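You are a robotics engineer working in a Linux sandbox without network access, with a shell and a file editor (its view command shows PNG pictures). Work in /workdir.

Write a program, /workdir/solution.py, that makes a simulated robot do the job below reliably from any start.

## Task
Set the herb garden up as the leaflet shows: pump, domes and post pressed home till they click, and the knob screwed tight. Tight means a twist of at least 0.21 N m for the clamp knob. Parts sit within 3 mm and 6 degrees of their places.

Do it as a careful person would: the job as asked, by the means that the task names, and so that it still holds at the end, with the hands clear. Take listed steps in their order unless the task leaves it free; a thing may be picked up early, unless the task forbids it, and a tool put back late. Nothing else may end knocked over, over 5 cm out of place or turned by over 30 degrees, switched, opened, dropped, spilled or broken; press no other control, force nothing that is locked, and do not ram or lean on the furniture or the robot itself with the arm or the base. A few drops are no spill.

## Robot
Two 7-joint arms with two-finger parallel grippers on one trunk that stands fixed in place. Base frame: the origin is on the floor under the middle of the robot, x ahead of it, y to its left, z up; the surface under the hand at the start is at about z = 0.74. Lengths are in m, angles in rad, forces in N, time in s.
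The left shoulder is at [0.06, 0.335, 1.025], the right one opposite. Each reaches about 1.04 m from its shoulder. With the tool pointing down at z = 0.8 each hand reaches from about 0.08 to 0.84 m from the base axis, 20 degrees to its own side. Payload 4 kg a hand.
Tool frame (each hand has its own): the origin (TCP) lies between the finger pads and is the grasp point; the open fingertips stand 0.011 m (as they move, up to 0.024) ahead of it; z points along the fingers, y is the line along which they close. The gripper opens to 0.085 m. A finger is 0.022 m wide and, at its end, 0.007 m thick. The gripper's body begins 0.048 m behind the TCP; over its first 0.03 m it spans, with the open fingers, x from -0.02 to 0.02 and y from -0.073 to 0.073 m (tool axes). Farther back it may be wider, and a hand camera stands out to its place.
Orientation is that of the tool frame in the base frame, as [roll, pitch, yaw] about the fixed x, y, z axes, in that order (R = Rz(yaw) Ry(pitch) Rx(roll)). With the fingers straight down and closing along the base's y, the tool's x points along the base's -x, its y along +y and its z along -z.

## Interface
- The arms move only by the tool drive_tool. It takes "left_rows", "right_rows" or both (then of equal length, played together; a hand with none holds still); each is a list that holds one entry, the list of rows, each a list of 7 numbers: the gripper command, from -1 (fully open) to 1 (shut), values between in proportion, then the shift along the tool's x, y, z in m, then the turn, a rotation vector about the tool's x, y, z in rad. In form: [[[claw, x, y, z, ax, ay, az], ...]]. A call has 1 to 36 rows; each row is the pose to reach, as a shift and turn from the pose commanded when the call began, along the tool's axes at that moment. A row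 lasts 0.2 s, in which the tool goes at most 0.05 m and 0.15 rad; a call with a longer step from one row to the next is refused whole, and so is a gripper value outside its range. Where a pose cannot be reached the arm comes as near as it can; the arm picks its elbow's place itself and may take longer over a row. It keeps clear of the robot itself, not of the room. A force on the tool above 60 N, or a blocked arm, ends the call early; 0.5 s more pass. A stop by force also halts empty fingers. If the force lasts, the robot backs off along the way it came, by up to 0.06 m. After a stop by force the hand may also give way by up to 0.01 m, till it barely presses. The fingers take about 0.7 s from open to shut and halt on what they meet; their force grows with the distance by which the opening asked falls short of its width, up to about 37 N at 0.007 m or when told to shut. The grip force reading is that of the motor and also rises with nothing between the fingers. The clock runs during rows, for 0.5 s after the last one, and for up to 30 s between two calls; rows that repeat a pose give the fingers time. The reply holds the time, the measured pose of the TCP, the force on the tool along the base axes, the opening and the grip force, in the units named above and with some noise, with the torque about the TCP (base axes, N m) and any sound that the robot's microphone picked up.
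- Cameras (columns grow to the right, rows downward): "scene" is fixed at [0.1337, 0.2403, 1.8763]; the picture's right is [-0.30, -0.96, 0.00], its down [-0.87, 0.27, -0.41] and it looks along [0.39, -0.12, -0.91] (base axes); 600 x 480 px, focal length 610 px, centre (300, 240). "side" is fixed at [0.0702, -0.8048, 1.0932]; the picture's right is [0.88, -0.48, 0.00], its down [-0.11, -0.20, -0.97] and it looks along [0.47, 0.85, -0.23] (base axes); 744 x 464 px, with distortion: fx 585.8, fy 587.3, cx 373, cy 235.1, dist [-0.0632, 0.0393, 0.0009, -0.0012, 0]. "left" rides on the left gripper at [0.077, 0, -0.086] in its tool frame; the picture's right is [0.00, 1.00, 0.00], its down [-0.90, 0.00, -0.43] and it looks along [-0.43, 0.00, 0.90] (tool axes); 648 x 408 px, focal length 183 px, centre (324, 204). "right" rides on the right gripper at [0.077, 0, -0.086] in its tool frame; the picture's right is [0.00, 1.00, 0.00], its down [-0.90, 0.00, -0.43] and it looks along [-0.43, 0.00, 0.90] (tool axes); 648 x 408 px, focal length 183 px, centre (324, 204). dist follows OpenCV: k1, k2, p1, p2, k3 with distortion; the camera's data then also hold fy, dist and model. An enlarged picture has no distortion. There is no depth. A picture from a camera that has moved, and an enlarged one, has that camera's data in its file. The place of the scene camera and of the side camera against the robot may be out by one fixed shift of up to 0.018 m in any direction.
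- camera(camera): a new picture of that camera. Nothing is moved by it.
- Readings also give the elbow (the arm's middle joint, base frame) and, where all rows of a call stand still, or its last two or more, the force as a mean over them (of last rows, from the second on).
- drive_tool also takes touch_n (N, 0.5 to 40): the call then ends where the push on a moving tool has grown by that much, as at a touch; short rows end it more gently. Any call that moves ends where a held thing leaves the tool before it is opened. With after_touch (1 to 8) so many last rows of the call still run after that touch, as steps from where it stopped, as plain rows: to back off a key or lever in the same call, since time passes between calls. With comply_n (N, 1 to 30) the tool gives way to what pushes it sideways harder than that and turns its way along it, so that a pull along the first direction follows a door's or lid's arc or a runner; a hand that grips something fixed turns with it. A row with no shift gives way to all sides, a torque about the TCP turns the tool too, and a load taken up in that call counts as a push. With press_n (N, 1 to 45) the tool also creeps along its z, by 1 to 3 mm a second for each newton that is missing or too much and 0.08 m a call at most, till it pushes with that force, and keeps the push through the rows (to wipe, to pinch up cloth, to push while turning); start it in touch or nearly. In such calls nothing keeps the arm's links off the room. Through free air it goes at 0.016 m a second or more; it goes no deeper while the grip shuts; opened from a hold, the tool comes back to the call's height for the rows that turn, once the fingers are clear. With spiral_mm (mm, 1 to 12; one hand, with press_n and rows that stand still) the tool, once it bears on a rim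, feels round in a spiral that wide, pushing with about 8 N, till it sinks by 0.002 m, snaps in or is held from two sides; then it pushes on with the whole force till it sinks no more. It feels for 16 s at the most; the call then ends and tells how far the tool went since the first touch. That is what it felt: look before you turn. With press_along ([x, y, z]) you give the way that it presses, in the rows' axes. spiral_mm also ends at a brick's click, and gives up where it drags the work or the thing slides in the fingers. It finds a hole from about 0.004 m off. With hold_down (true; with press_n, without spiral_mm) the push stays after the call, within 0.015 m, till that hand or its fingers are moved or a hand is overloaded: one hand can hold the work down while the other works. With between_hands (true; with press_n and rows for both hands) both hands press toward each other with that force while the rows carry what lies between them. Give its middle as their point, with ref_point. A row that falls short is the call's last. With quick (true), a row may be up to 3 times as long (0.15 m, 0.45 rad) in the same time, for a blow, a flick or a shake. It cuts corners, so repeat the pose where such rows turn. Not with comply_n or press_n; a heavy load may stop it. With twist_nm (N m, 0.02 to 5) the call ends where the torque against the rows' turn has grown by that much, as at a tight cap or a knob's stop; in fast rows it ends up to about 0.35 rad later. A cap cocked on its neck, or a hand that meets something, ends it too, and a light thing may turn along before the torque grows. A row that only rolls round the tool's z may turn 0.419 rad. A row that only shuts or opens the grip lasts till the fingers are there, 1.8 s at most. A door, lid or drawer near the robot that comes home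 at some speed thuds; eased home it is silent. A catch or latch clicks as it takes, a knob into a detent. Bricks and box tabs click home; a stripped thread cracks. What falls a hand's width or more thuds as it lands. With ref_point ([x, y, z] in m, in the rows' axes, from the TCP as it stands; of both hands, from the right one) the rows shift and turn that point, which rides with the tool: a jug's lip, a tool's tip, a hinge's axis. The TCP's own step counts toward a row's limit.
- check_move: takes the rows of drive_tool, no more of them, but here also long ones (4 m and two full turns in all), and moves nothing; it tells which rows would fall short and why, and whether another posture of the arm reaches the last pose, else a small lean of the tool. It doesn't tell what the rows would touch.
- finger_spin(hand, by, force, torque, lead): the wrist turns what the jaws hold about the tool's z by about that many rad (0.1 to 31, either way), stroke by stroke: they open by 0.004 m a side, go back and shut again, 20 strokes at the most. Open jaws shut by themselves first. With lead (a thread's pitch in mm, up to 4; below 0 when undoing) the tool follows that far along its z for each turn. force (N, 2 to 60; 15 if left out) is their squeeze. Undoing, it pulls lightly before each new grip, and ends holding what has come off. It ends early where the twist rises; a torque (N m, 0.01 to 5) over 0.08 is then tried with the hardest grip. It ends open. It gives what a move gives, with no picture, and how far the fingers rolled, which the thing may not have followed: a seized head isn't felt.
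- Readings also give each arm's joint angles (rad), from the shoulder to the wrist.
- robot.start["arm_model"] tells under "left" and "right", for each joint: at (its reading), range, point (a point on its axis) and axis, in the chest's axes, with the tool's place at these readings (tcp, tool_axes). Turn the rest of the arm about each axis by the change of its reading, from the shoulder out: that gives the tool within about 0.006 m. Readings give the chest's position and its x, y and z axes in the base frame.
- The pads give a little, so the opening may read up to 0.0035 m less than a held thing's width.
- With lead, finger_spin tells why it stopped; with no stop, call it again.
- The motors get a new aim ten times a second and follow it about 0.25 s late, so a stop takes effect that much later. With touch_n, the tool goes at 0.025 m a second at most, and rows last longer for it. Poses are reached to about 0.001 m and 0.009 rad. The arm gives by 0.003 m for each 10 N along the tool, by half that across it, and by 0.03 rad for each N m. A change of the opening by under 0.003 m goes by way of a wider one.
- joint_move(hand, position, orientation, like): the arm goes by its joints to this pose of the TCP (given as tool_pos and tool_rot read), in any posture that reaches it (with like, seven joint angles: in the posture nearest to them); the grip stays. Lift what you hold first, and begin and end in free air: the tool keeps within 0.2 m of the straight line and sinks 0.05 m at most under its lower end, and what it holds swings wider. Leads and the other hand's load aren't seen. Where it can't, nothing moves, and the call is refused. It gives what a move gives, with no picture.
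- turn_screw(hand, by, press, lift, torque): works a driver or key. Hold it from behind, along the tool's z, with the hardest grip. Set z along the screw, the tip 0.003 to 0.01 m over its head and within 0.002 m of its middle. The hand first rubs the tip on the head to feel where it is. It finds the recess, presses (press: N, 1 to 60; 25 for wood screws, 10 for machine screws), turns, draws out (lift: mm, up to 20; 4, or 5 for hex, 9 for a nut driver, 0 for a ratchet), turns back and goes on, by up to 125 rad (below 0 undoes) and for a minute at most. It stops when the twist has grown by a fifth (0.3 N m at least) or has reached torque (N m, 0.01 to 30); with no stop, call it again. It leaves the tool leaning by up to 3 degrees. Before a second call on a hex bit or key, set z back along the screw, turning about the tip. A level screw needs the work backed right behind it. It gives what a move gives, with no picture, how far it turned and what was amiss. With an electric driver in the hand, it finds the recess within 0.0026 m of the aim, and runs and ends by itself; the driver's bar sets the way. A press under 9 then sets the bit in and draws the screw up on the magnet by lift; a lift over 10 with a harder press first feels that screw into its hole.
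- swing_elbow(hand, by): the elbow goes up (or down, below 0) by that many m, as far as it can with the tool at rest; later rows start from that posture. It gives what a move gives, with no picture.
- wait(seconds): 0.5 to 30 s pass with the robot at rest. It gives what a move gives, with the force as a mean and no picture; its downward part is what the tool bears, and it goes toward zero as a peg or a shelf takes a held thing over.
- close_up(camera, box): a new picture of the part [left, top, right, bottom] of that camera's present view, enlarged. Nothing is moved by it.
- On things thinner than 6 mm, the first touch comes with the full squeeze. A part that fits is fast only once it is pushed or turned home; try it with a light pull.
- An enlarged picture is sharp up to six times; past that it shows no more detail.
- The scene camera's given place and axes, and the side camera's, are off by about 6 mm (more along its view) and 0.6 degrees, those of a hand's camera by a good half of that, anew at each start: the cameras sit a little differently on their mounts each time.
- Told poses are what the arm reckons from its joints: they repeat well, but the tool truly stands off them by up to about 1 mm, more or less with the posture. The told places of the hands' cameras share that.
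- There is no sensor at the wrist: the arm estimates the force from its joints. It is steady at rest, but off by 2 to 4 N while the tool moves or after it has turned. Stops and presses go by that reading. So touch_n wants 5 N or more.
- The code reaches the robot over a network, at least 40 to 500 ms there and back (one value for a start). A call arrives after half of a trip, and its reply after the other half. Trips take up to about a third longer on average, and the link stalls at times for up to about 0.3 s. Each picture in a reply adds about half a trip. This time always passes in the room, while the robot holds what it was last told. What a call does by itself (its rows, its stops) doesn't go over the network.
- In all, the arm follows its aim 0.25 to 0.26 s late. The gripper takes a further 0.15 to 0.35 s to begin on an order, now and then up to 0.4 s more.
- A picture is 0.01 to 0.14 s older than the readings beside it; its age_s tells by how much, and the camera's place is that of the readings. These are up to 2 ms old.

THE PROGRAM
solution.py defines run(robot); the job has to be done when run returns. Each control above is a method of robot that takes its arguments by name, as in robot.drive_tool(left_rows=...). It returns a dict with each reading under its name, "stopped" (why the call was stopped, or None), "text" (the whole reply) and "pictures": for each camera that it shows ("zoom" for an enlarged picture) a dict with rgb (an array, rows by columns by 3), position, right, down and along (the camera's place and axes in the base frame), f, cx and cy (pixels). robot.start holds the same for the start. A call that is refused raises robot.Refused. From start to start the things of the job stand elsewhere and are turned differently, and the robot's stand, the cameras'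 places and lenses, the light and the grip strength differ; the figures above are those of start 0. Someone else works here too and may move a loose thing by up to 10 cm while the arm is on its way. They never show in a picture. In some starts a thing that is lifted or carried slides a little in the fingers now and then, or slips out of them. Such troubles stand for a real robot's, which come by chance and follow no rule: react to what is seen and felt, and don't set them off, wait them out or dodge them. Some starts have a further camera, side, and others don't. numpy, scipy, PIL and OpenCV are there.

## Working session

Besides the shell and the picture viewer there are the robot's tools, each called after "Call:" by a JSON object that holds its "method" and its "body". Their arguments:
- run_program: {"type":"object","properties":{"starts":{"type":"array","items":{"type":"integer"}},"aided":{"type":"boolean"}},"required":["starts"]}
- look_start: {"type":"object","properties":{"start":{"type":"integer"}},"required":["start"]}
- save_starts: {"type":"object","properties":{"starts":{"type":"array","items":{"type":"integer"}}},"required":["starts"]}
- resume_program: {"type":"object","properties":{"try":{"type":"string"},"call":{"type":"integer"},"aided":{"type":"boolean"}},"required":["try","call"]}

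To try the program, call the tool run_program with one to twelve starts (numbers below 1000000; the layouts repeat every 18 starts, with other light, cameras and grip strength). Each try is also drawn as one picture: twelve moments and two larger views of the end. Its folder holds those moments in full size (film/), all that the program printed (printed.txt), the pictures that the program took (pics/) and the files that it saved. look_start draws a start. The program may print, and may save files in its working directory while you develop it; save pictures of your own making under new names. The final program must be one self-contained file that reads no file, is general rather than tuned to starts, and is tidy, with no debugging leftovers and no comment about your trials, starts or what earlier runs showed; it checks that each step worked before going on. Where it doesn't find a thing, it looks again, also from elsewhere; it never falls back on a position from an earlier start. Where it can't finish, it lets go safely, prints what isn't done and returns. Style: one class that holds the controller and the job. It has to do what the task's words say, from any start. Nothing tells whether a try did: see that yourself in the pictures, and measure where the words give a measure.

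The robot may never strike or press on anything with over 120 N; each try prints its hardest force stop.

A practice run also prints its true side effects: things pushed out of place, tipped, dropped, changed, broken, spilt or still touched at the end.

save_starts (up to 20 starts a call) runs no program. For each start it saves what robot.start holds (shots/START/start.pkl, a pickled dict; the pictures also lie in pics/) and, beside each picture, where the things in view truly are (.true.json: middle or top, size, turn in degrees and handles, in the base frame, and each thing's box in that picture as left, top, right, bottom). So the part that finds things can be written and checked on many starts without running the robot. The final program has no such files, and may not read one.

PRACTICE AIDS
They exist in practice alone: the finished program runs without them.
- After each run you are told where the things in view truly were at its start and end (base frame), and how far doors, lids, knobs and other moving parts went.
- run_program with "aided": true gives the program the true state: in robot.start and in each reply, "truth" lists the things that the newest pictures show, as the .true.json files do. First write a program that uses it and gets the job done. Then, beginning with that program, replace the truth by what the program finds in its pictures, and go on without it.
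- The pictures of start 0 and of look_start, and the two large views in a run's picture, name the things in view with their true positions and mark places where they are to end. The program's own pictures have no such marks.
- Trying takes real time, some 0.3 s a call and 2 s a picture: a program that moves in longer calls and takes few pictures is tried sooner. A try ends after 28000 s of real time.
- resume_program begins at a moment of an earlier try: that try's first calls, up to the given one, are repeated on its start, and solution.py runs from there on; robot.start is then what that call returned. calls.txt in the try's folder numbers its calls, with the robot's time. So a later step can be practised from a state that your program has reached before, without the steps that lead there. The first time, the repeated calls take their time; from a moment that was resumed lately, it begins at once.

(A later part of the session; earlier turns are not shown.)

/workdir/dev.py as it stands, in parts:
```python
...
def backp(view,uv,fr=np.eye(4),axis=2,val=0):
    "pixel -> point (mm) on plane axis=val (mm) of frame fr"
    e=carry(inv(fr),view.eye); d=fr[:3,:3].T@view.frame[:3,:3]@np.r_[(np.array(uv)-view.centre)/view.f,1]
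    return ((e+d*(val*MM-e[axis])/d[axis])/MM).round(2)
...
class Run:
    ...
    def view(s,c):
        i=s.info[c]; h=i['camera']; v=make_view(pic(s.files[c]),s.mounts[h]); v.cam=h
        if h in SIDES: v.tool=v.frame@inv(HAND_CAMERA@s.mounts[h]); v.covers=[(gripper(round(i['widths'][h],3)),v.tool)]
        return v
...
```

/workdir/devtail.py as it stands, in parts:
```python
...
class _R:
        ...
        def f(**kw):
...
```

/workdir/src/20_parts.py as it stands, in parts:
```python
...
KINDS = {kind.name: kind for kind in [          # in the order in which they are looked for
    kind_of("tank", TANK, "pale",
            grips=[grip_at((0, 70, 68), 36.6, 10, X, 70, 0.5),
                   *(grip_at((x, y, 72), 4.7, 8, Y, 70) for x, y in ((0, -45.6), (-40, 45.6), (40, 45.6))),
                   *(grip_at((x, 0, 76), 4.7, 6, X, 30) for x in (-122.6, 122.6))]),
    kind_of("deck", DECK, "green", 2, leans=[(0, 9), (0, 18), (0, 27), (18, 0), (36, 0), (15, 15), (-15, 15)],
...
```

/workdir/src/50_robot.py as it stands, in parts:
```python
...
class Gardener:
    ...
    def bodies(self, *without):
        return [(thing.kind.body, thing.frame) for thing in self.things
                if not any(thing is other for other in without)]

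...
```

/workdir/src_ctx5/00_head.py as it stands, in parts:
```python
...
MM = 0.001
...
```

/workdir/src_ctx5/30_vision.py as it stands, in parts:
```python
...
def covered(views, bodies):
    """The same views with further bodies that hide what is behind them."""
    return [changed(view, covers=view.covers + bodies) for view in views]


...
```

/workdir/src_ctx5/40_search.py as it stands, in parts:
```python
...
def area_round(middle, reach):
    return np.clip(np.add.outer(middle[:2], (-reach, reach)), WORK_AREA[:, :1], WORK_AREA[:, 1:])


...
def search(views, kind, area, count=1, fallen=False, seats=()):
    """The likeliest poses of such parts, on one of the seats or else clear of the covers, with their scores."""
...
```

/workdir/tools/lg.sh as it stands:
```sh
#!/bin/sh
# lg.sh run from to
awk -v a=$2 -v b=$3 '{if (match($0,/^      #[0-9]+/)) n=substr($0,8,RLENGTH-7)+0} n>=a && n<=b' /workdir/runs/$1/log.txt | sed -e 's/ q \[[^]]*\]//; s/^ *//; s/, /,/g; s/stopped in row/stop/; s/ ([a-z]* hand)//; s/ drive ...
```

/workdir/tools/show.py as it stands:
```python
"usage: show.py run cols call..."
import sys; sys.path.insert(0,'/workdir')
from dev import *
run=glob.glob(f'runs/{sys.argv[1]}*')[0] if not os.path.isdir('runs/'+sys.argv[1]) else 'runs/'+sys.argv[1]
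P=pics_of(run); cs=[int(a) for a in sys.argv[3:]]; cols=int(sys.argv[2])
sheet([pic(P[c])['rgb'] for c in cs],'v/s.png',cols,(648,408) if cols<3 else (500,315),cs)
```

Call:
{"method": "run_program", "body": {"starts": [14,5,18,19,20,21,22,24], "aided": true}}

```text
start 14: the program ran to its end; ended at 981 s after 324 calls; force stops 0; side effects: none; picture: runs/025_start14/film.png
truly, at the start (base frame, m): herb garden tank middle [0.637, -0.008, 0.78], turned -2.0 degrees; planting deck middle [0.471, 0.4, 0.746], turned -122.0 degrees; net basket middle [0.683, -0.334, 0.765], turned -68.0 degrees; basil seed plug middle [0.573, 0.165, 0.769], turned -157.0 degrees; net basket middle [0.397, -0.037, 0.765], turned 176.0 degrees; basil seed plug middle [0.777, -0.294, 0.769], turned 12.0 degrees; net basket middle [0.52, -0.188, 0.765], turned 55.0 degrees; basil seed plug middle [0.709, -0.231, 0.769], turned -83.0 degrees; grow light hood middle [0.751, 0.425, 0.75], turned -73.0 degrees; water pump middle [0.475, 0.018, 0.755], turned 179.0 degrees; grow dome middle [0.753, 0.112, 0.76], turned -83.0 degrees; grow dome middle [0.666, -0.164, 0.76], turned -10.0 degrees; grow dome middle [0.57, -0.298, 0.76], turned -99.0 degrees; lamp post middle [0.879, 0.241, 0.847], turned -66.0 degrees; clamp knob middle [0.393, 0.076, 0.75], turned -97.0 degrees
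truly, at the end (base frame, m): herb garden tank middle [0.602, -0.007, 0.78], turned -2.0 degrees; planting deck middle [0.603, -0.024, 0.814], turned 178.0 degrees; net basket middle [0.678, -0.027, 0.809], turned -25.0 degrees; basil seed plug middle [0.528, -0.02, 0.817], turned -161.0 degrees; net basket middle [0.528, -0.021, 0.809], turned -173.0 degrees; basil seed plug middle [0.679, -0.027, 0.817], turned 41.0 degrees; net basket middle [0.603, -0.024, 0.809], turned 52.0 degrees; basil seed plug middle [0.605, -0.024, 0.817], turned -70.0 degrees; grow light hood middle [0.602, 0.006, 0.965], turned -3.0 degrees; water pump middle [0.564, -0.023, 0.763], turned -2.0 degrees; grow dome middle [0.528, -0.021, 0.843], turned -86.0 degrees; grow dome middle [0.603, -0.024, 0.843], turned 48.0 degrees; grow dome middle [0.678, -0.027, 0.843], turned -41.0 degrees; lamp post middle [0.604, 0.041, 0.887], turned 177.0 degrees; clamp knob middle [0.604, 0.041, 0.985], turned -148.0 degrees

start 5: the program ran to its end; ended at 950 s after 331 calls; force stops 0; side effects: none; picture: runs/025_start5/film.png
truly, at the start (base frame, m): herb garden tank middle [0.739, 0.143, 0.78], turned -89.0 degrees; planting deck middle [0.45, 0.421, 0.746], turned 147.0 degrees; net basket middle [0.824, -0.057, 0.765], turned 83.0 degrees; basil seed plug middle [0.46, 0.221, 0.769], turned -60.0 degrees; net basket middle [0.595, -0.051, 0.765], turned -124.0 degrees; basil seed plug middle [0.51, 0.044, 0.769], turned 149.0 degrees; net basket middle [0.422, -0.17, 0.765], turned 163.0 degrees; basil seed plug middle [0.723, -0.184, 0.769], turned 152.0 degrees; grow light hood middle [0.759, 0.483, 0.75], turned -112.0 degrees; water pump middle [0.622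, 0.143, 0.755], turned -115.0 degrees; grow dome middle [0.64, -0.245, 0.76], turned -137.0 degrees; grow dome middle [0.766, -0.292, 0.76], turned -38.0 degrees; grow dome middle [0.874, -0.201, 0.76], turned 67.0 degrees; lamp post middle [0.864, 0.276, 0.847], turned -82.0 degrees; clamp knob middle [0.655, -0.122, 0.75], turned 8.0 degrees
truly, at the end (base frame, m): herb garden tank middle [0.611, 0.146, 0.78], turned -88.0 degrees; planting deck middle [0.594, 0.146, 0.814], turned 92.0 degrees; net basket middle [0.594, 0.146, 0.809], turned 101.0 degrees; basil seed plug middle [0.593, 0.223, 0.817], turned -43.0 degrees; net basket middle [0.592, 0.222, 0.809], turned -143.0 degrees; basil seed plug middle [0.595, 0.147, 0.817], turned 165.0 degrees; net basket middle [0.596, 0.072, 0.809], turned -150.0 degrees; basil seed plug middle [0.596, 0.072, 0.817], turned -163.0 degrees; grow light hood middle [0.623, 0.147, 0.965], turned -90.0 degrees; water pump middle [0.592, 0.183, 0.763], turned -88.0 degrees; grow dome middle [0.594, 0.146, 0.843], turned -120.0 degrees; grow dome middle [0.596, 0.072, 0.843], turned -52.0 degrees; grow dome middle [0.592, 0.222, 0.843], turned 99.0 degrees; lamp post middle [0.659, 0.147, 0.887], turned -88.0 degrees; clamp knob middle [0.659, 0.147, 0.985], turned 40.0 degrees

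start 18: the program ran to its end; ended at 940 s after 344 calls; force stops 0; side effects: none; picture: runs/025_start18/film.png
truly, at the start (base frame, m): herb garden tank middle [0.664, 0.054, 0.78], turned -110.0 degrees; planting deck middle [0.439, 0.265, 0.746], turned -105.0 degrees; net basket middle [0.426, -0.295, 0.765], turned 106.0 degrees; basil seed plug middle [0.716, -0.123, 0.769], turned -72.0 degrees; net basket middle [0.499, -0.051, 0.765], turned -159.0 degrees; basil seed plug middle [0.661, -0.217, 0.769], turned 20.0 degrees; net basket middle [0.393, -0.089, 0.765], turned 159.0 degrees; basil seed plug middle [0.744, -0.195, 0.769], turned -84.0 degrees; grow light hood middle [0.79, 0.466, 0.75], turned 12.0 degrees; water pump middle [0.622, 0.377, 0.755], turned 40.0 degrees; grow dome middle [0.563, -0.15, 0.76], turned 59.0 degrees; grow dome middle [0.448, 0.039, 0.76], turned 65.0 degrees; grow dome middle [0.875, -0.186, 0.76], turned 180.0 degrees; lamp post middle [0.705, 0.262, 0.847], turned -91.0 degrees; clamp knob middle [0.798, -0.122, 0.75], turned -91.0 degrees; packing block middle [0.705, 0.262, 0.757], turned -91.0 degrees
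truly, at the end (base frame, m): herb garden tank middle [0.584, 0.086, 0.78], turned -110.0 degrees; planting deck middle [0.568, 0.093, 0.814], turned -110.0 degrees; net basket middle [0.542, 0.023, 0.809], turned 129.0 degrees; basil seed plug middle [0.595, 0.165, 0.817], turned -35.0 degrees; net basket middle [0.594, 0.164, 0.809], turned -149.0 degrees; basil seed plug middle [0.542, 0.024, 0.817], turned 116.0 degrees; net basket middle [0.567, 0.093, 0.809], turned -176.0 degrees; basil seed plug middle [0.567, 0.093, 0.817], turned -73.0 degrees; grow light hood middle [0.595, 0.082, 0.965], turned -111.0 degrees; water pump middle [0.58, 0.127, 0.763], turned 70.0 degrees; grow dome middle [0.567, 0.093, 0.843], turned 38.0 degrees; grow dome middle [0.594, 0.164, 0.843], turned 89.0 degrees; grow dome middle [0.542, 0.023, 0.843], turned 130.0 degrees; lamp post middle [0.629, 0.069, 0.887], turned -110.0 degrees; clamp knob middle [0.629, 0.069, 0.985], turned -138.0 degrees

start 19: the program ran to its end; ended at 1041 s after 369 calls; force stops 0; side effects: none; picture: runs/025_start19/film.png
truly, at the start (base frame, m): herb garden tank middle [0.732, 0.104, 0.78], turned 74.0 degrees; planting deck middle [0.418, 0.284, 0.746], turned -115.0 degrees; net basket middle [0.632, -0.254, 0.765], turned -133.0 degrees; basil seed plug middle [0.536, 0.122, 0.769], turned 164.0 degrees; net basket middle [0.373, -0.036, 0.765], turned -47.0 degrees; basil seed plug middle [0.873, -0.329, 0.769], turned -135.0 degrees; net basket middle [0.749, -0.233, 0.765], turned -175.0 degrees; basil seed plug middle [0.669, -0.144, 0.769], turned -57.0 degrees; grow light hood middle [0.692, 0.419, 0.75], turned -79.0 degrees; water pump middle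 [0.574, 0.004, 0.755], turned -105.0 degrees; grow dome middle [0.579, -0.082, 0.76], turned 18.0 degrees; grow dome middle [0.781, -0.38, 0.76], turned 117.0 degrees; grow dome middle [0.493, -0.271, 0.76], turned 7.0 degrees; lamp post middle [0.822, 0.344, 0.847], turned -93.0 degrees; clamp knob middle [0.719, -0.086, 0.75], turned 0.0 degrees
truly, at the end (base frame, m): herb garden tank middle [0.637, 0.112, 0.78], turned 74.0 degrees; planting deck middle [0.655, 0.108, 0.814], turned -106.0 degrees; net basket middle [0.635, 0.036, 0.809], turned -122.0 degrees; basil seed plug middle [0.677, 0.18, 0.817], turned 116.0 degrees; net basket middle [0.676, 0.18, 0.809], turned -50.0 degrees; basil seed plug middle [0.635, 0.037, 0.817], turned -86.0 degrees; net basket middle [0.655, 0.108, 0.809], turned -164.0 degrees; basil seed plug middle [0.656, 0.107, 0.817], turned -51.0 degrees; grow light hood middle [0.626, 0.116, 0.965], turned 75.0 degrees; water pump middle [0.645, 0.071, 0.763], turned -106.0 degrees; grow dome middle [0.676, 0.18, 0.843], turned 16.0 degrees; grow dome middle [0.635, 0.036, 0.843], turned 174.0 degrees; grow dome middle [0.655, 0.108, 0.843], turned 20.0 degrees; lamp post middle [0.591, 0.125, 0.887], turned -106.0 degrees; clamp knob middle [0.591, 0.125, 0.985], turned -30.0 degrees

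start 20: the program ran to its end; ended at 1084 s after 410 calls; force stops 0; side effects: none; picture: runs/025_start20/film.png
truly, at the start (base frame, m): herb garden tank middle [0.715, 0.24, 0.78], turned -92.0 degrees; planting deck middle [0.476, 0.422, 0.746], turned 94.0 degrees; net basket middle [0.705, -0.244, 0.765], turned 32.0 degrees; basil seed plug middle [0.512, 0.203, 0.769], turned 106.0 degrees; net basket middle [0.494, 0.106, 0.765], turned 159.0 degrees; basil seed plug middle [0.82, -0.022, 0.769], turned -59.0 degrees; net basket middle [0.521, -0.254, 0.765], turned -136.0 degrees; basil seed plug middle [0.481, -0.016, 0.769], turned 90.0 degrees; grow light hood middle [0.744, 0.538, 0.75], turned -84.0 degrees; water pump middle [0.593, 0.151, 0.755], turned 39.0 degrees; grow dome middle [0.671, -0.066, 0.76], turned -173.0 degrees; grow dome middle [0.694, 0.052, 0.76], turned 10.0 degrees; grow dome middle [0.733, -0.155, 0.76], turned 15.0 degrees; lamp post middle [0.88, 0.441, 0.847], turned -58.0 degrees; clamp knob middle [0.834, 0.222, 0.75], turned -34.0 degrees
truly, at the end (base frame, m): herb garden tank middle [0.63, 0.241, 0.78], turned -92.0 degrees; planting deck middle [0.612, 0.242, 0.814], turned 88.0 degrees; net basket middle [0.613, 0.241, 0.809], turned 103.0 degrees; basil seed plug middle [0.614, 0.316, 0.817], turned 163.0 degrees; net basket middle [0.615, 0.317, 0.809], turned 173.0 degrees; basil seed plug middle [0.608, 0.167, 0.817], turned -30.0 degrees; net basket middle [0.609, 0.167, 0.809], turned -143.0 degrees; basil seed plug middle [0.613, 0.241, 0.817], turned 117.0 degrees; grow light hood middle [0.642, 0.241, 0.965], turned -93.0 degrees; water pump middle [0.614, 0.279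, 0.763], turned 88.0 degrees; grow dome middle [0.613, 0.241, 0.843], turned -172.0 degrees; grow dome middle [0.615, 0.317, 0.843], turned 52.0 degrees; grow dome middle [0.609, 0.167, 0.843], turned 14.0 degrees; lamp post middle [0.678, 0.239, 0.887], turned 177.0 degrees; clamp knob middle [0.678, 0.239, 0.985], turned -6.0 degrees

start 21: the program ran to its end; ended at 964 s after 343 calls; force stops 0; side effects: none; picture: runs/025_start21/film.png
truly, at the start (base frame, m): herb garden tank middle [0.716, 0.056, 0.78], turned -99.0 degrees; planting deck middle [0.511, 0.417, 0.746], turned -88.0 degrees; net basket middle [0.688, -0.133, 0.765], turned -110.0 degrees; basil seed plug middle [0.776, -0.128, 0.769], turned -82.0 degrees; net basket middle [0.649, -0.258, 0.765], turned -47.0 degrees; basil seed plug middle [0.559, -0.238, 0.769], turned -64.0 degrees; net basket middle [0.695, -0.411, 0.765], turned 40.0 degrees; basil seed plug middle [0.492, -0.426, 0.769], turned 66.0 degrees; grow light hood middle [0.655, 0.379, 0.75], turned -85.0 degrees; water pump middle [0.393, -0.104, 0.755], turned -159.0 degrees; grow dome middle [0.776, -0.221, 0.76], turned -168.0 degrees; grow dome middle [0.575, -0.148, 0.76], turned -95.0 degrees; grow dome middle [0.369, -0.233, 0.76], turned 102.0 degrees; lamp post middle [0.797, 0.27, 0.847], turned -86.0 degrees; clamp knob middle [0.572, 0.166, 0.75], turned 77.0 degrees
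truly, at the end (base frame, m): herb garden tank middle [0.581, 0.079, 0.78], turned -99.0 degrees; planting deck middle [0.564, 0.081, 0.814], turned -99.0 degrees; net basket middle [0.576, 0.155, 0.809], turned -120.0 degrees; basil seed plug middle [0.576, 0.155, 0.817], turned -76.0 degrees; net basket middle [0.564, 0.081, 0.809], turned -11.0 degrees; basil seed plug middle [0.563, 0.08, 0.817], turned -29.0 degrees; net basket middle [0.551, 0.006, 0.809], turned 60.0 degrees; basil seed plug middle [0.551, 0.006, 0.817], turned 57.0 degrees; grow light hood middle [0.593, 0.076, 0.965], turned -99.0 degrees; water pump middle [0.569, 0.119, 0.763], turned -100.0 degrees; grow dome middle [0.564, 0.081, 0.843], turned -162.0 degrees; grow dome middle [0.576, 0.155, 0.843], turned -90.0 degrees; grow dome middle [0.551, 0.006, 0.843], turned -178.0 degrees; lamp post middle [0.628, 0.071, 0.887], turned -99.0 degrees; clamp knob middle [0.628, 0.071, 0.985], turned 74.0 degrees

start 22: the program ran to its end; ended at 1012 s after 324 calls; force stops 0; side effects: none; picture: runs/025_start22/film.png
truly, at the start (base frame, m): herb garden tank middle [0.721, 0.081, 0.78], turned -83.0 degrees; planting deck middle [0.494, 0.424, 0.746], turned 83.0 degrees; net basket middle [0.571, -0.081, 0.765], turned 51.0 degrees; basil seed plug middle [0.721, -0.219, 0.769], turned -113.0 degrees; net basket middle [0.4, -0.235, 0.765], turned -59.0 degrees; basil seed plug middle [0.485, -0.266, 0.769], turned -157.0 degrees; net basket middle [0.772, -0.346, 0.765], turned -14.0 degrees; basil seed plug middle [0.913, -0.213, 0.769], turned 77.0 degrees; grow light hood middle [0.695, 0.447, 0.75], turned -109.0 degrees; water pump middle [0.526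, 0.118, 0.755], turned 94.0 degrees; grow dome middle [0.444, 0.128, 0.76], turned 174.0 degrees; grow dome middle [0.466, -0.121, 0.76], turned -38.0 degrees; grow dome middle [0.782, -0.106, 0.76], turned -39.0 degrees; lamp post middle [0.802, 0.273, 0.847], turned -96.0 degrees; clamp knob middle [0.535, 0.215, 0.75], turned 137.0 degrees
truly, at the end (base frame, m): herb garden tank middle [0.576, 0.058, 0.78], turned -83.0 degrees; planting deck middle [0.557, 0.057, 0.814], turned 97.0 degrees; net basket middle [0.548, 0.131, 0.809], turned 72.0 degrees; basil seed plug middle [0.556, 0.056, 0.817], turned -58.0 degrees; net basket middle [0.557, 0.057, 0.809], turned -5.0 degrees; basil seed plug middle [0.564, -0.018, 0.817], turned -106.0 degrees; net basket middle [0.565, -0.018, 0.809], turned 22.0 degrees; basil seed plug middle [0.547, 0.132, 0.817], turned 82.0 degrees; grow light hood middle [0.588, 0.059, 0.965], turned -83.0 degrees; water pump middle [0.554, 0.093, 0.763], turned 97.0 degrees; grow dome middle [0.548, 0.131, 0.843], turned 150.0 degrees; grow dome middle [0.565, -0.018, 0.843], turned -16.0 degrees; grow dome middle [0.557, 0.057, 0.843], turned -27.0 degrees; lamp post middle [0.623, 0.063, 0.887], turned -84.0 degrees; clamp knob middle [0.623, 0.063, 0.985], turned -82.0 degrees

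start 24: the program ran to its end; ended at 1220 s after 330 calls; force stops 0; side effects: none; picture: runs/025_start24/film.png
truly, at the start (base frame, m): herb garden tank middle [0.666, 0.111, 0.78], turned -88.0 degrees; planting deck middle [0.385, 0.286, 0.746], turned 162.0 degrees; net basket middle [0.505, 0.158, 0.765], turned 105.0 degrees; basil seed plug middle [0.472, -0.159, 0.769], turned 167.0 degrees; net basket middle [0.503, 0.04, 0.765], turned 2.0 degrees; basil seed plug middle [0.375, -0.254, 0.769], turned -60.0 degrees; net basket middle [0.592, -0.283, 0.765], turned 94.0 degrees; basil seed plug middle [0.651, -0.117, 0.769], turned 90.0 degrees; grow light hood middle [0.488, 0.519, 0.75], turned -50.0 degrees; water pump middle [0.467, -0.046, 0.755], turned -63.0 degrees; grow dome middle [0.768, -0.27, 0.76], turned 56.0 degrees; grow dome middle [0.746, -0.092, 0.76], turned 29.0 degrees; grow dome middle [0.567, -0.13, 0.76], turned -177.0 degrees; lamp post middle [0.734, 0.335, 0.847], turned -119.0 degrees; clamp knob middle [0.388, 0.12, 0.75], turned 175.0 degrees
truly, at the end (base frame, m): herb garden tank middle [0.666, 0.111, 0.78], turned -88.0 degrees; planting deck middle [0.385, 0.286, 0.746], turned 162.0 degrees; net basket middle [0.505, 0.158, 0.765], turned 105.0 degrees; basil seed plug middle [0.472, -0.159, 0.769], turned 167.0 degrees; net basket middle [0.503, 0.04, 0.765], turned 2.0 degrees; basil seed plug middle [0.375, -0.254, 0.769], turned -60.0 degrees; net basket middle [0.592, -0.283, 0.765], turned 94.0 degrees; basil seed plug middle [0.651, -0.117, 0.769], turned 90.0 degrees; grow light hood middle [0.488, 0.519, 0.75], turned -50.0 degrees; water pump middle [0.467, -0.046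, 0.755], turned -63.0 degrees; grow dome middle [0.768, -0.27, 0.76], turned 56.0 degrees; grow dome middle [0.746, -0.092, 0.76], turned 29.0 degrees; grow dome middle [0.567, -0.13, 0.76], turned -177.0 degrees; lamp post middle [0.734, 0.335, 0.847], turned -119.0 degrees; clamp knob middle [0.388, 0.12, 0.75], turned 175.0 degrees
```

```bash
cd /workdir; python tools/sum.py 025; grep -v '^      #' runs/025_start24/log.txt | head -40 | cut -c1-220; grep MOUNT runs/025_*/log.txt | cut -c6-100 | head -30
```

```text
== 025_start5 PU@ DE BA BA BA PL PL PL DO DO DO pull PO 
  #269 hood SLIP dt 2.2 d [0, 0, 77] {hoo@281 0.89 l0 e1} HO*2 KN yaw-1.3 END left [] tight True cpu 88
== 025_start14 none:pump (pump l0>0 t0>0) PU DE BA BA BA PL PL PL DO DO DO pull PO*2 HO KN@ yaw-0.9 END left [] tight True cpu 70
== 025_start18 
  #42 miss pump {pum@54 0.86 l0 e0} 
  #62 pump SLIP dt 1.8 d [0, 0, 75] {pum@75 0.86 l0 e1} PU DE BA BA BA PL PL PL DO DO DO pull PO HO KN yaw-0.9 END left [] tight True cpu 82
== 025_start19 pull PU DE BA 
  #106 miss basket {bas@118 0.84 l0 e1} BA BA PL PL PL DO DO DO pull PO HO KN 
  #330 t810.5 l drive 32 12 [0.6259, 0.1182, 1.0014] w 0.0483 left hand out of reach, approached as far as the arm can: row 6 (row 6: joint 6, 7 at its end (1 is at the shoulder); short by 0.001 m and 0
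 
  #332 t884.4 l drive 31 12 [0.6158, 0.1182, 0.9991] w 0.0487 left hand out of reach, approached as far as the arm can: row 5 (row 5: joint 6, 7 at its end (1 is at the shoulder); short by 0.001 m and 0
 
  #339 hood is not where it was left yaw-4.1 yaw1.0 END left [] tight True cpu 83
== 025_start20 PU DE*4 
  #71 deck does not sit as it should {dec@84 0.67 l2 e4} 
  #93 deck SLIP dt 3.6 d [0, 1, 74] {dec@105 0.70 l0 e1} DE BA 
  #149 miss basket {bas@162 0.86 l0 e0} 
  #174 miss basket {bas@187 0.85 l0 e1} BA BA PL PL PL DO DO DO pull ? PO HO KN yaw-0.9 END left [] tight True cpu 132
== 025_start21 PU DE BA BA BA PL PL PL DO DO DO (knob l0>0 t0>0) pull PO*2 HO KN yaw-1.6 yaw0.6 END left [] tight True cpu 71
== 025_start22 PU DE BA BA BA PL PL PL DO DO DO pull PO HO KN yaw-2.0 yaw0.8 END left [] tight True cpu 68
== 025_start24 {tan@22 0.47 l0 e0} {tan@28 0.36 l0 e0} {tan@34 0.34 l0 e0} {tan@40 0.47 l0 e0} {tan@46 0.35 l0 e0} {tan@52 0.34 l0 e0} {tan@59 0.22 l0 e0} {tan@65 0.19 l0 e0} {tan@72 0.24 l0 e0} {tan@78 None} {tan@84 0.15 l0 e0} {tan@90 0.17 l0 e0} {tan@97 0.24 l0 e0} {tan@103 0.25 l0 e0} {tan@110 0.46 l0 e0} {tan@116 0.44 l0 e0} {tan@122 0.16 l0 e0} {tan@128 None} {tan@135 0.22 l0 e0} {tan@141 0.37 l6 e0} {tan@148 0.35 l0 e0} {tan
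  #165 not found: tank {tan@183 0.46 l0 e0} {tan@189 0.35 l0 e0} {tan@195 0.34 l0 e0} {tan@201 0.46 l0 e0} {tan@207 0.36 l0 e0} {tan@213 0.34 l0 e0} {tan@220 0.22 l0 e0} {tan@226 0.18 l0 e0} {tan@233 0.22 l0 e0} {tan@239 None} {tan@245 0.13 l0 e0} {tan@251 0.17 l0 e0} {tan@258 0.24 l0 e0} {tan@264 0.24 l0 e0} {tan@271 0.47 l0 e0} {tan@277 0.47 l0 e0} {tan@283 0.16 l0 e0} {tan@291 None} {tan@298 0.23 l0 e0} {tan@304 0
  #328 not found: tank END left [pump, deck, basket, basket, basket, plug, plug, plug, dome, dome, dome, post, hood, knob] tight False cpu 488
   search leaflet x1 pic 11 0.71[815.3 49.3 753.0|y-89.2 l0.0] 1.5s
   search tank x1 pic 11 0.44[648.5 110.1 740.0|y-87.4 l0.0] 3.4s
   search tank x1 pic 16 0.45[648.5 110.1 740.0|y-87.4 l0.0] 3.7s
   search tank x1 pic 16 0.45[648.5 110.1 740.0|y-87.4 l0.0] 0.42[886.8 102.1 870.0|y3.7 l0.0] 0.41[828.4 19.9 870.0|y-89.5 l0.0] 6.5s
   search tank x3 pic 22 0.47[643.7 106.8 747.8|y-87.2 l0.2] 17.0s
   search tank x3 pic 28 0.36[837.7 35.8 856.2|y92.1 l0.0] 13.0s
   search tank x3 pic 34 0.34[742.5 -20.3 740.0|y-90.5 l0.0] 12.8s
   search tank x3 pic 40 0.47[643.8 106.5 747.9|y-87.2 l0.3] 14.8s
   search tank x3 pic 46 0.35[744.1 101.0 740.0|y-90.0 l0.0] 10.3s
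   search tank x3 pic 52 0.34[739.5 64.1 740.0|y-87.2 l0.0] 14.8s
   search tank x3 pic 59 0.22[513.1 -511.2 740.0|y179.5 l0.0] 14.8s
   search tank x3 pic 65 0.19[511.6 -172.8 740.0|y-26.6 l0.0] 9.3s
   search tank x3 pic 72 0.24[490.6 -41.9 740.0|y-85.8 l0.0] 10.5s
   search tank x3 pic 78 0.3s
   search tank x3 pic 84 0.15[491.7 536.1 740.0|y116.5 l0.0] 3.5s
   search tank x3 pic 90 0.17[484.3 580.1 740.0|y107.2 l0.0] 2.3s
   search tank x3 pic 97 0.24[729.8 -512.5 740.0|y179.6 l0.0] 16.8s
   search tank x3 pic 103 0.25[634.9 -128.2 740.0|y88.1 l0.0] 15.1s
   search tank x3 pic 110 0.46[645.7 110.4 740.0|y-87.2 l0.0] 15.6s
   search tank x3 pic 116 0.44[647.3 109.7 740.0|y-87.6 l0.0] 14.6s
   search tank x3 pic 122 0.16[462.1 469.3 740.0|y-49.8 l0.0] 2.1s
   search tank x3 pic 128 0.3s
   search tank x3 pic 135 0.22[730.5 -465.8 740.0|y90.0 l0.0] 14.7s
   search tank x3 pic 141 0.37[944.0 -90.8 747.9|y179.8 l6.0] 13.3s
   search tank x3 pic 148 0.35[819.0 -57.2 870.0|y-90.0 l0.0] 15.5s
   search tank x3 pic 154 0.35[816.7 129.8 870.0|y-93.2 l0.0] 14.1s
   search tank x3 pic 160 0.4s
   search tank x3 pic 166 0.3s
Setback: not found: tank
   search leaflet x1 pic 172 0.71[815.3 49.4 753.0|y-89.2 l0.0] 1.5s
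   search tank x1 pic 172 0.45[648.5 110.2 740.0|y-87.4 l0.0] 4.2s
   search tank x1 pic 177 0.44[648.5 110.2 740.0|y-87.4 l0.0] 4.3s
   search tank x1 pic 177 0.44[648.5 110.2 740.0|y-87.4 l0.0] 0.43[886.8 102.1 870.0|y3.7 l0.0] 0.41[828.4 19.8 870.0|y-89.5 l0.0] 6.3s
   search tank x3 pic 183 0.46[646.3 108.2 740.0|y-86.0 l0.0] 18.0s
   search tank x3 pic 189 0.35[746.1 8.1 740.0|y-88.1 l0.0] 13.5s
   search tank x3 pic 195 0.34[739.9 64.0 740.0|y-87.3 l0.0] 15.0s
   search tank x3 pic 201 0.46[643.8 106.8 747.8|y-87.2 l0.4] 16.4s
   search tank x3 pic 207 0.36[837.6 36.1 856.2|y92.1 l0.0] 13.3s
   search tank x3 pic 213 0.34[747.0 -20.8 740.0|y-88.4 l0.0] 14.1s
   search tank x3 pic 220 0.22[513.3 -511.0 740.0|y179.5 l0.0] 13.5s
025_start14/log.txt:  MOUNT (4.6 -1.1 -4.6|-0.3 -0.1 0.3) err 0.37
025_start14/log.txt:  MOUNT (2.3 0.8 -2.2|0.1 -0.1 -0.3) err 0.31
025_start14/log.txt:  MOUNT (-1.0 12.3 4.4|-0.2 0.3 0.1) err 0.18
025_start18/log.txt:  MOUNT (-1.0 -5.8 -6.7|-0.0 0.1 -0.4) err 0.31
025_start18/log.txt:  MOUNT (-0.4 -1.5 -2.3|-0.0 -0.2 0.1) err 0.40
025_start18/log.txt:  MOUNT (0.8 -7.4 -1.5|0.5 -0.1 0.2) err 0.04
025_start19/log.txt:  MOUNT (1.5 -3.1 7.3|0.4 0.1 -0.2) err 0.46
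025_start19/log.txt:  MOUNT (-1.1 -0.2 2.4|0.1 -0.2 0.2) err 0.39
025_start19/log.txt:  MOUNT (6.5 7.0 -2.2|-0.4 0.0 0.5) err 0.11
025_start20/log.txt:  MOUNT (1.8 -0.8 -6.3|-0.2 -0.1 -0.4) err 0.29
025_start20/log.txt:  MOUNT (-2.4 1.9 3.1|-0.3 -0.3 0.3) err 0.31
025_start20/log.txt:  MOUNT (0.5 -11.9 0.6|0.3 -0.2 -0.6) err 0.16
025_start21/log.txt:  MOUNT (-1.3 1.2 4.4|-0.1 0.3 0.0) err 0.50
025_start21/log.txt:  MOUNT (1.0 2.0 -6.1|0.1 -0.3 0.2) err 0.47
025_start21/log.txt:  MOUNT (-2.0 -10.9 11.9|0.3 0.1 0.4) err 0.13
025_start22/log.txt:  MOUNT (0.3 0.9 -4.5|-0.2 0.1 0.0) err 0.38
025_start22/log.txt:  MOUNT (4.0 -0.8 3.1|-0.3 -0.0 -0.3) err 0.66
025_start22/log.txt:  MOUNT (3.9 -3.8 9.0|-0.5 0.3 0.3) err 0.28
025_start5/log.txt:  MOUNT (3.4 1.3 1.2|-0.2 -0.1 -0.4) err 0.48
025_start5/log.txt:  MOUNT (1.9 -0.6 -1.8|0.3 -1.0 0.3) err 0.58
025_start5/log.txt:  MOUNT (-1.8 1.9 4.8|-0.3 0.1 0.2) err 0.11
```

```bash
cd /workdir && python tools/show.py 025_start24 2 7 18 20 22
```

```text
(no output)
```

View /workdir/v/s.png

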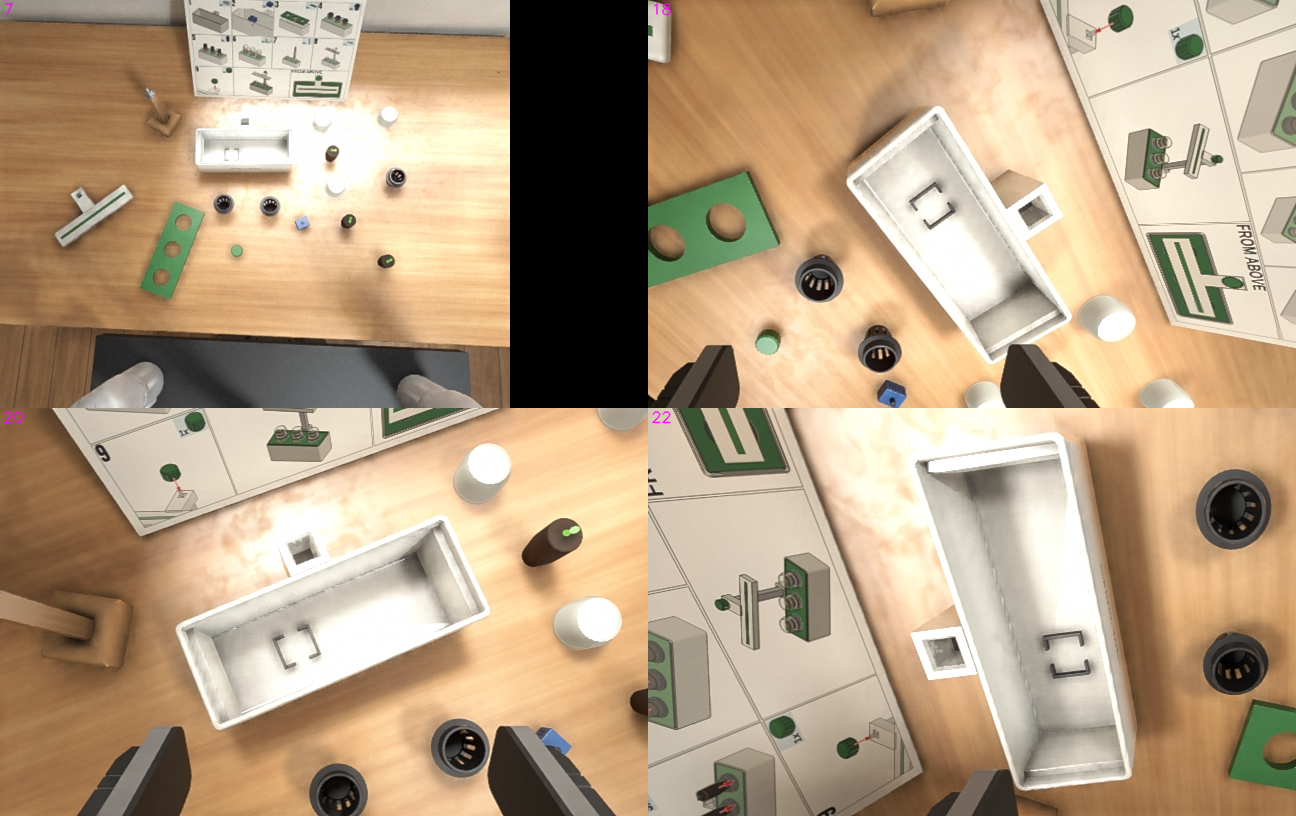

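```bash
cd /workdir && cat > /tmp/t4.py <<'E'
import sys,time; sys.path.insert(0,'/workdir')
from dev import *
R=Run('025_start24'); K=KINDS['tank']
cs=[c for c in sorted(R.info) if 16<c<160 and R.info[c]['camera']!='scene']
for c in cs[:9]+cs[19::3]:
    v=R.view(c); mid=backp(v,v.centre*0+(324,204),val=780)*MM
    r=search(covered([v],R.bodies(c)),K,area_round(mid,.13)); print(c,mid[:2].round(2),[(round(s,2),f[:2,3].round(3)) for f,s in r])
E
python /tmp/t4.py; sh tools/lg.sh 025_start18 34 43 200;  sh tools/lg.sh 025_start19 98 107 200; sh tools/lg.sh 025_start20 141 150 200
```

```text
18 [0.69 0.14] [(0.6, array([0.656, 0.112]))]
20 [0.67 0.11] [(0.57, array([0.65 , 0.108]))]
22 [0.7 0.1] [(0.53, array([0.645, 0.112]))]
24 [0.89 0.15] [(np.float32(0.33), array([0.749, 0.1  ]))]
26 [0.88 0.11] [(0.44, array([0.738, 0.169]))]
28 [0.93 0.1 ] [(0.35, array([0.816, 0.114]))]
30 [0.85 0.07] [(0.46, array([0.748, 0.112]))]
32 [0.85 0.01] [(0.38, array([0.734, 0.085]))]
34 [ 0.89 -0.01] [(0.37, array([ 0.819, -0.13 ]))]
57 [ 0.42 -0.42] [(0.3, array([ 0.398, -0.4  ]))]
63 [ 0.42 -0.21] [(0.31, array([ 0.551, -0.138]))]
70 [ 0.41 -0.  ] [(np.float32(0.34), array([0.511, 0.076]))]
76 [0.42 0.23] [(np.float32(0.25), array([0.546, 0.171]))]
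82 [0.42 0.45] [(np.float32(0.24), array([0.546, 0.474]))]
88 [0.41 0.65] [(np.float32(0.19), array([0.492, 0.572]))]
95 [ 0.62 -0.43] [(0.27, array([ 0.519, -0.576]))]
101 [ 0.62 -0.21] [(0.29, array([ 0.715, -0.065]))]
108 [0.61 0.01] [(0.49, array([0.649, 0.11 ]))]
114 [0.62 0.23] [(0.54, array([0.652, 0.105]))]
120 [0.62 0.45] [(np.float32(0.27), array([0.459, 0.467]))]
126 [0.61 0.65] [(0.36, array([0.465, 0.495]))]
133 [ 0.84 -0.43] [(0.25, array([ 0.698, -0.563]))]
139 [ 0.84 -0.2 ] [(0.35, array([ 0.94 , -0.079]))]
146 [0.84 0.  ] [(np.float32(0.33), array([0.738, 0.082]))]
152 [0.84 0.22] [(0.41, array([0.742, 0.108]))]
158 [0.84 0.46] []
#35 t110.9 l 1  [0.6227,0.3781,0.8368] F [5.2,3.4,-0.3] w 0.0499
#36 t114.2 l 13 12 [0.6216,0.3779,0.776] F [4.0,-0.7,1.8] w 0.0499
#37 t115.4 l 3 12 [0.6219,0.3778,0.7711] F [-1.7,-0.8,-2.4] w 0.0499
#38 t117.1 l 1  [0.6219,0.3778,0.7712] F [-2.0,-1.2,-2.0] w 0.0
#39 t118.1 l 2  [0.6219,0.3778,0.7712] F [-2.0,-0.8,-2.4] w 0.0
#40 t119.5 l 1  [0.622,0.3779,0.7712] F [-2.2,-1.7,-1.9] w 0.0496
#41 t120.6 l 2  [0.6219,0.3779,0.7712] F [-1.9,-2.3,-1.8] w 0.0496
#42 t122.5 l 6  [0.622,0.3777,0.8465] F [-0.9,0.7,-1.8] w 0.0496
Setback: the fingers did not get hold of the pump
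#43 t128.1 l 24  [0.1999,0.6002,1.1] F [-3.0,1.1,-1.6] w 0.0496
TRUTH {'pump': 1} ('pump',[0.573,0.413,0.755],0,0.74)
settle tank pic 48 0.81 col 0.97 1.00 (0.0 0.0 0.0|0.0 0.0 0.0)  ERR(1.0 1.3 0.0 y-0.5 tilt0)
settle knob pic 48 0.72 col 0.93 1.00 (0.1 -0.0 0.0|0.0 0.0 0.0)  ERR(-0.6 1.0 0.0 tilt0)
settle basket pic 48 0.81 col 1.00 1.00 (-0.0 0.0 0.0|0.0 0.0 0.0)  ERR(-0.1 1.2 0.0 tilt0)
settle basket pic 48 0.81 col 1.00 1.00 (-0.0 -0.0 0.0|0.0 0.0 0.0)  ERR(-1.5 1.8 0.0 tilt0)
settle basket pic 48 0.80 col 0.92 1.00 (-0.0 -0.0 0.0|0.0 0.0 0.0)  ERR(-1.3 -0.3 0.0 tilt0)
settle dome pic 48 0.84 col 1.00 1.00 (0.0 0.1 0.0|0.0 0.0 0.0)  ERR(-0.7 0.8 -2.4 tilt0)
settle dome pic 48 0.83 col 1.00 1.00 (-0.0 -0.0 0.0|0.0 0.0 0.0)  ERR(-0.1 0.2 -2.4 tilt0)
settle dome pic 48 0.77 col 1.00 1.00 (-0.0 0.0 0.0|0.0 0.0 0.0)  ERR(-0.3 1.3 -2.4 tilt0)
settle plug pic 48 0.91 col 0.88 1.00 (-0.0 0.0 0.0|0.0 0.0 0.0)  ERR(-0.4 0.1 -0.2 tilt0)
settle plug pic 48 0.90 col 0.97 1.00 (-0.0 0.0 0.0|0.0 0.0 0.0)  ERR(-0.1 0.7 -0.2 tilt0)
settle plug pic 48 0.90 col 0.97 1.00 (-0.1 0.0 0.0|0.0 0.0 0.0)  ERR(-0.4 0.3 -0.2 tilt0)
settle packed post pic 48 0.62 col 1.00 1.00 (0.1 0.0 0.0|0.0 0.0 -0.1) 
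settle deck pic 48 0.95 col 0.87 1.00 (2.7 0.8 0.0|0.0 0.0 -0.1)  ERR(-0.6 2.3 0.0 y-0.6 tilt0)
settle hood pic 48 0.93 col 0.79 1.00 (-0.0 2.1 0.0|0.0 0.0 -0.2)  ERR(0.4 1.2 -0.0 y-0.7 tilt0)
search pump x1 pic 48 0.92[573.6 415.0 740.0|y37.1 l0.0] ERR(0.6 2.0 0.0 y0.1 tilt0) 0.36[595.6 420.4 755.9|y148.2 l90.0] ERR(9.8 15.4 0.9 y-68.8 tilt0) 3.0s
#99 t231.6 r 1  [0.7461,-0.2339,0.8682] F [0.7,1.3,-0.9] w 0.0601
#100 t234.6 r 12 12 [0.7463,-0.234,0.8079] F [-0.7,-0.8,0.5] w 0.0601
#101 t235.8 r 3 12 [0.7465,-0.2343,0.8035] F [0.5,0.0,-0.5] w 0.0601
#102 t237.4 r 1  [0.7467,-0.2345,0.8037] F [0.9,0.6,-0.9] w 0.0
#103 t238.4 r 2  [0.7467,-0.2345,0.8037] F [0.8,0.7,-1.0] w 0.0
#104 t240.0 r 1  [0.7467,-0.2345,0.8037] F [0.8,0.9,-0.8] w 0.0605
#105 t240.9 r 2  [0.7467,-0.2345,0.8037] F [0.9,0.7,-0.8] w 0.0605
#106 t242.7 r 6  [0.7467,-0.234,0.8788] F [1.2,0.6,-0.8] w 0.0605
Setback: the fingers did not get hold of the basket
#107 t249.6 r 31  [0.1995,-0.6002,1.1] F [1.6,0.1,-0.2] w 0.0605
TRUTH {'basket': 1} ('basket',[0.689,0.028,0.809],0,0.784) ('basket',[0.373,-0.036,0.765],0,0.74) ('basket',[0.81,-0.262,0.765],0,0.74)
settle hood pic 112 0.88 col 0.90 1.00 (-0.0 0.0 0.0|0.0 0.0 -0.0)  ERR(0.4 -1.4 0.0 y-0.0 tilt0)
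settle basket pic 112 0.77 col 1.00 1.00 (0.0 -0.0 0.0|0.0 0.0 0.0)  ERR(1.3 0.5 0.0 tilt0)
settle plug pic 112 0.89 col 0.90 1.00 (-0.0 -0.0 0.0|0.0 0.0 0.0)  ERR(0.9 -0.1 -0.2 tilt0)
settle packed post pic 112 0.64 col 1.00 1.00 (0.5 -0.1 0.0|0.0 0.0 0.4) 
settle tank pic 112 0.77 col 1.00 1.00 (-0.1 -0.7 -0.0|0.0 0.0 -0.1)  ERR(2.1 0.1 -0.0 y-0.2 tilt0)
settle dome pic 112 0.78 col 1.00 1.00 (1.2 -1.3 0.0|0.0 0.0 0.0)  ERR(1.4 -0.6 -2.4 tilt0)
settle dome pic 112 0.78 col 1.00 1.00 (0.8 -1.1 0.0|0.0 0.0 0.0)  ERR(1.5 0.0 -2.4 tilt0)
settle dome pic 112 0.79 col 1.00 1.00 (1.1 -0.2 0.0|0.0 0.0 0.0)  ERR(2.0 -1.6 -2.4 tilt0)
settle plug pic 112 0.91 col 0.89 1.00 (0.5 -0.5 0.0|0.0 0.0 0.0)  ERR(1.5 -1.2 -0.2 tilt0)
settle knob pic 112 0.67 col 0.98 1.00 (0.5 -1.0 0.0|0.0 0.0 0.0)  ERR(1.3 -0.9 0.0 tilt0)
settle plug pic 112 0.90 col 0.91 1.00 (0.8 -1.0 0.0|0.0 0.0 0.0)  ERR(1.4 -0.7 -0.2 tilt0)
search basket x1 pic 112 0.78[811.9 -263.0 740.0|y-0.0 l0.0] ERR(1.9 -1.0 0.0 tilt0) 0.25[809.3 319.7 789.0|y-0.2 l73.4] ERR(144.2 291.6 -12.9 tilt0) 0.13[389.0 -31.1 839.8|y-0.0 l180.0] ERR(16.0 4.9 
#142 t326.6 l 1  [0.7004,-0.2407,0.8694] F [-1.2,-1.2,-0.4] w 0.06
#143 t329.7 l 13 12 [0.7006,-0.241,0.8086] F [1.5,1.2,-0.8] w 0.06
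#144 t330.9 l 3 12 [0.6999,-0.2412,0.8035] F [0.1,0.9,0.0] w 0.06
#145 t332.5 l 1  [0.6998,-0.2412,0.8039] F [0.1,0.0,0.1] w 0.0456
#146 t333.4 l 2  [0.6998,-0.2412,0.8039] F [0.3,-0.1,-0.1] w 0.0456
#147 t334.6 l 1  [0.6998,-0.2412,0.8039] F [0.4,0.0,-0.1] w 0.0596
#148 t335.6 l 2  [0.6998,-0.2412,0.8039] F [0.3,0.1,0.0] w 0.0596
#149 t337.3 l 6  [0.7002,-0.2404,0.8795] F [-0.9,-1.2,0.9] w 0.0596
Setback: the fingers did not get hold of the basket
#150 t345.1 l 36  [0.4242,0.5836,1.0996] F [-0.7,-0.8,0.0] w 0.0596
```

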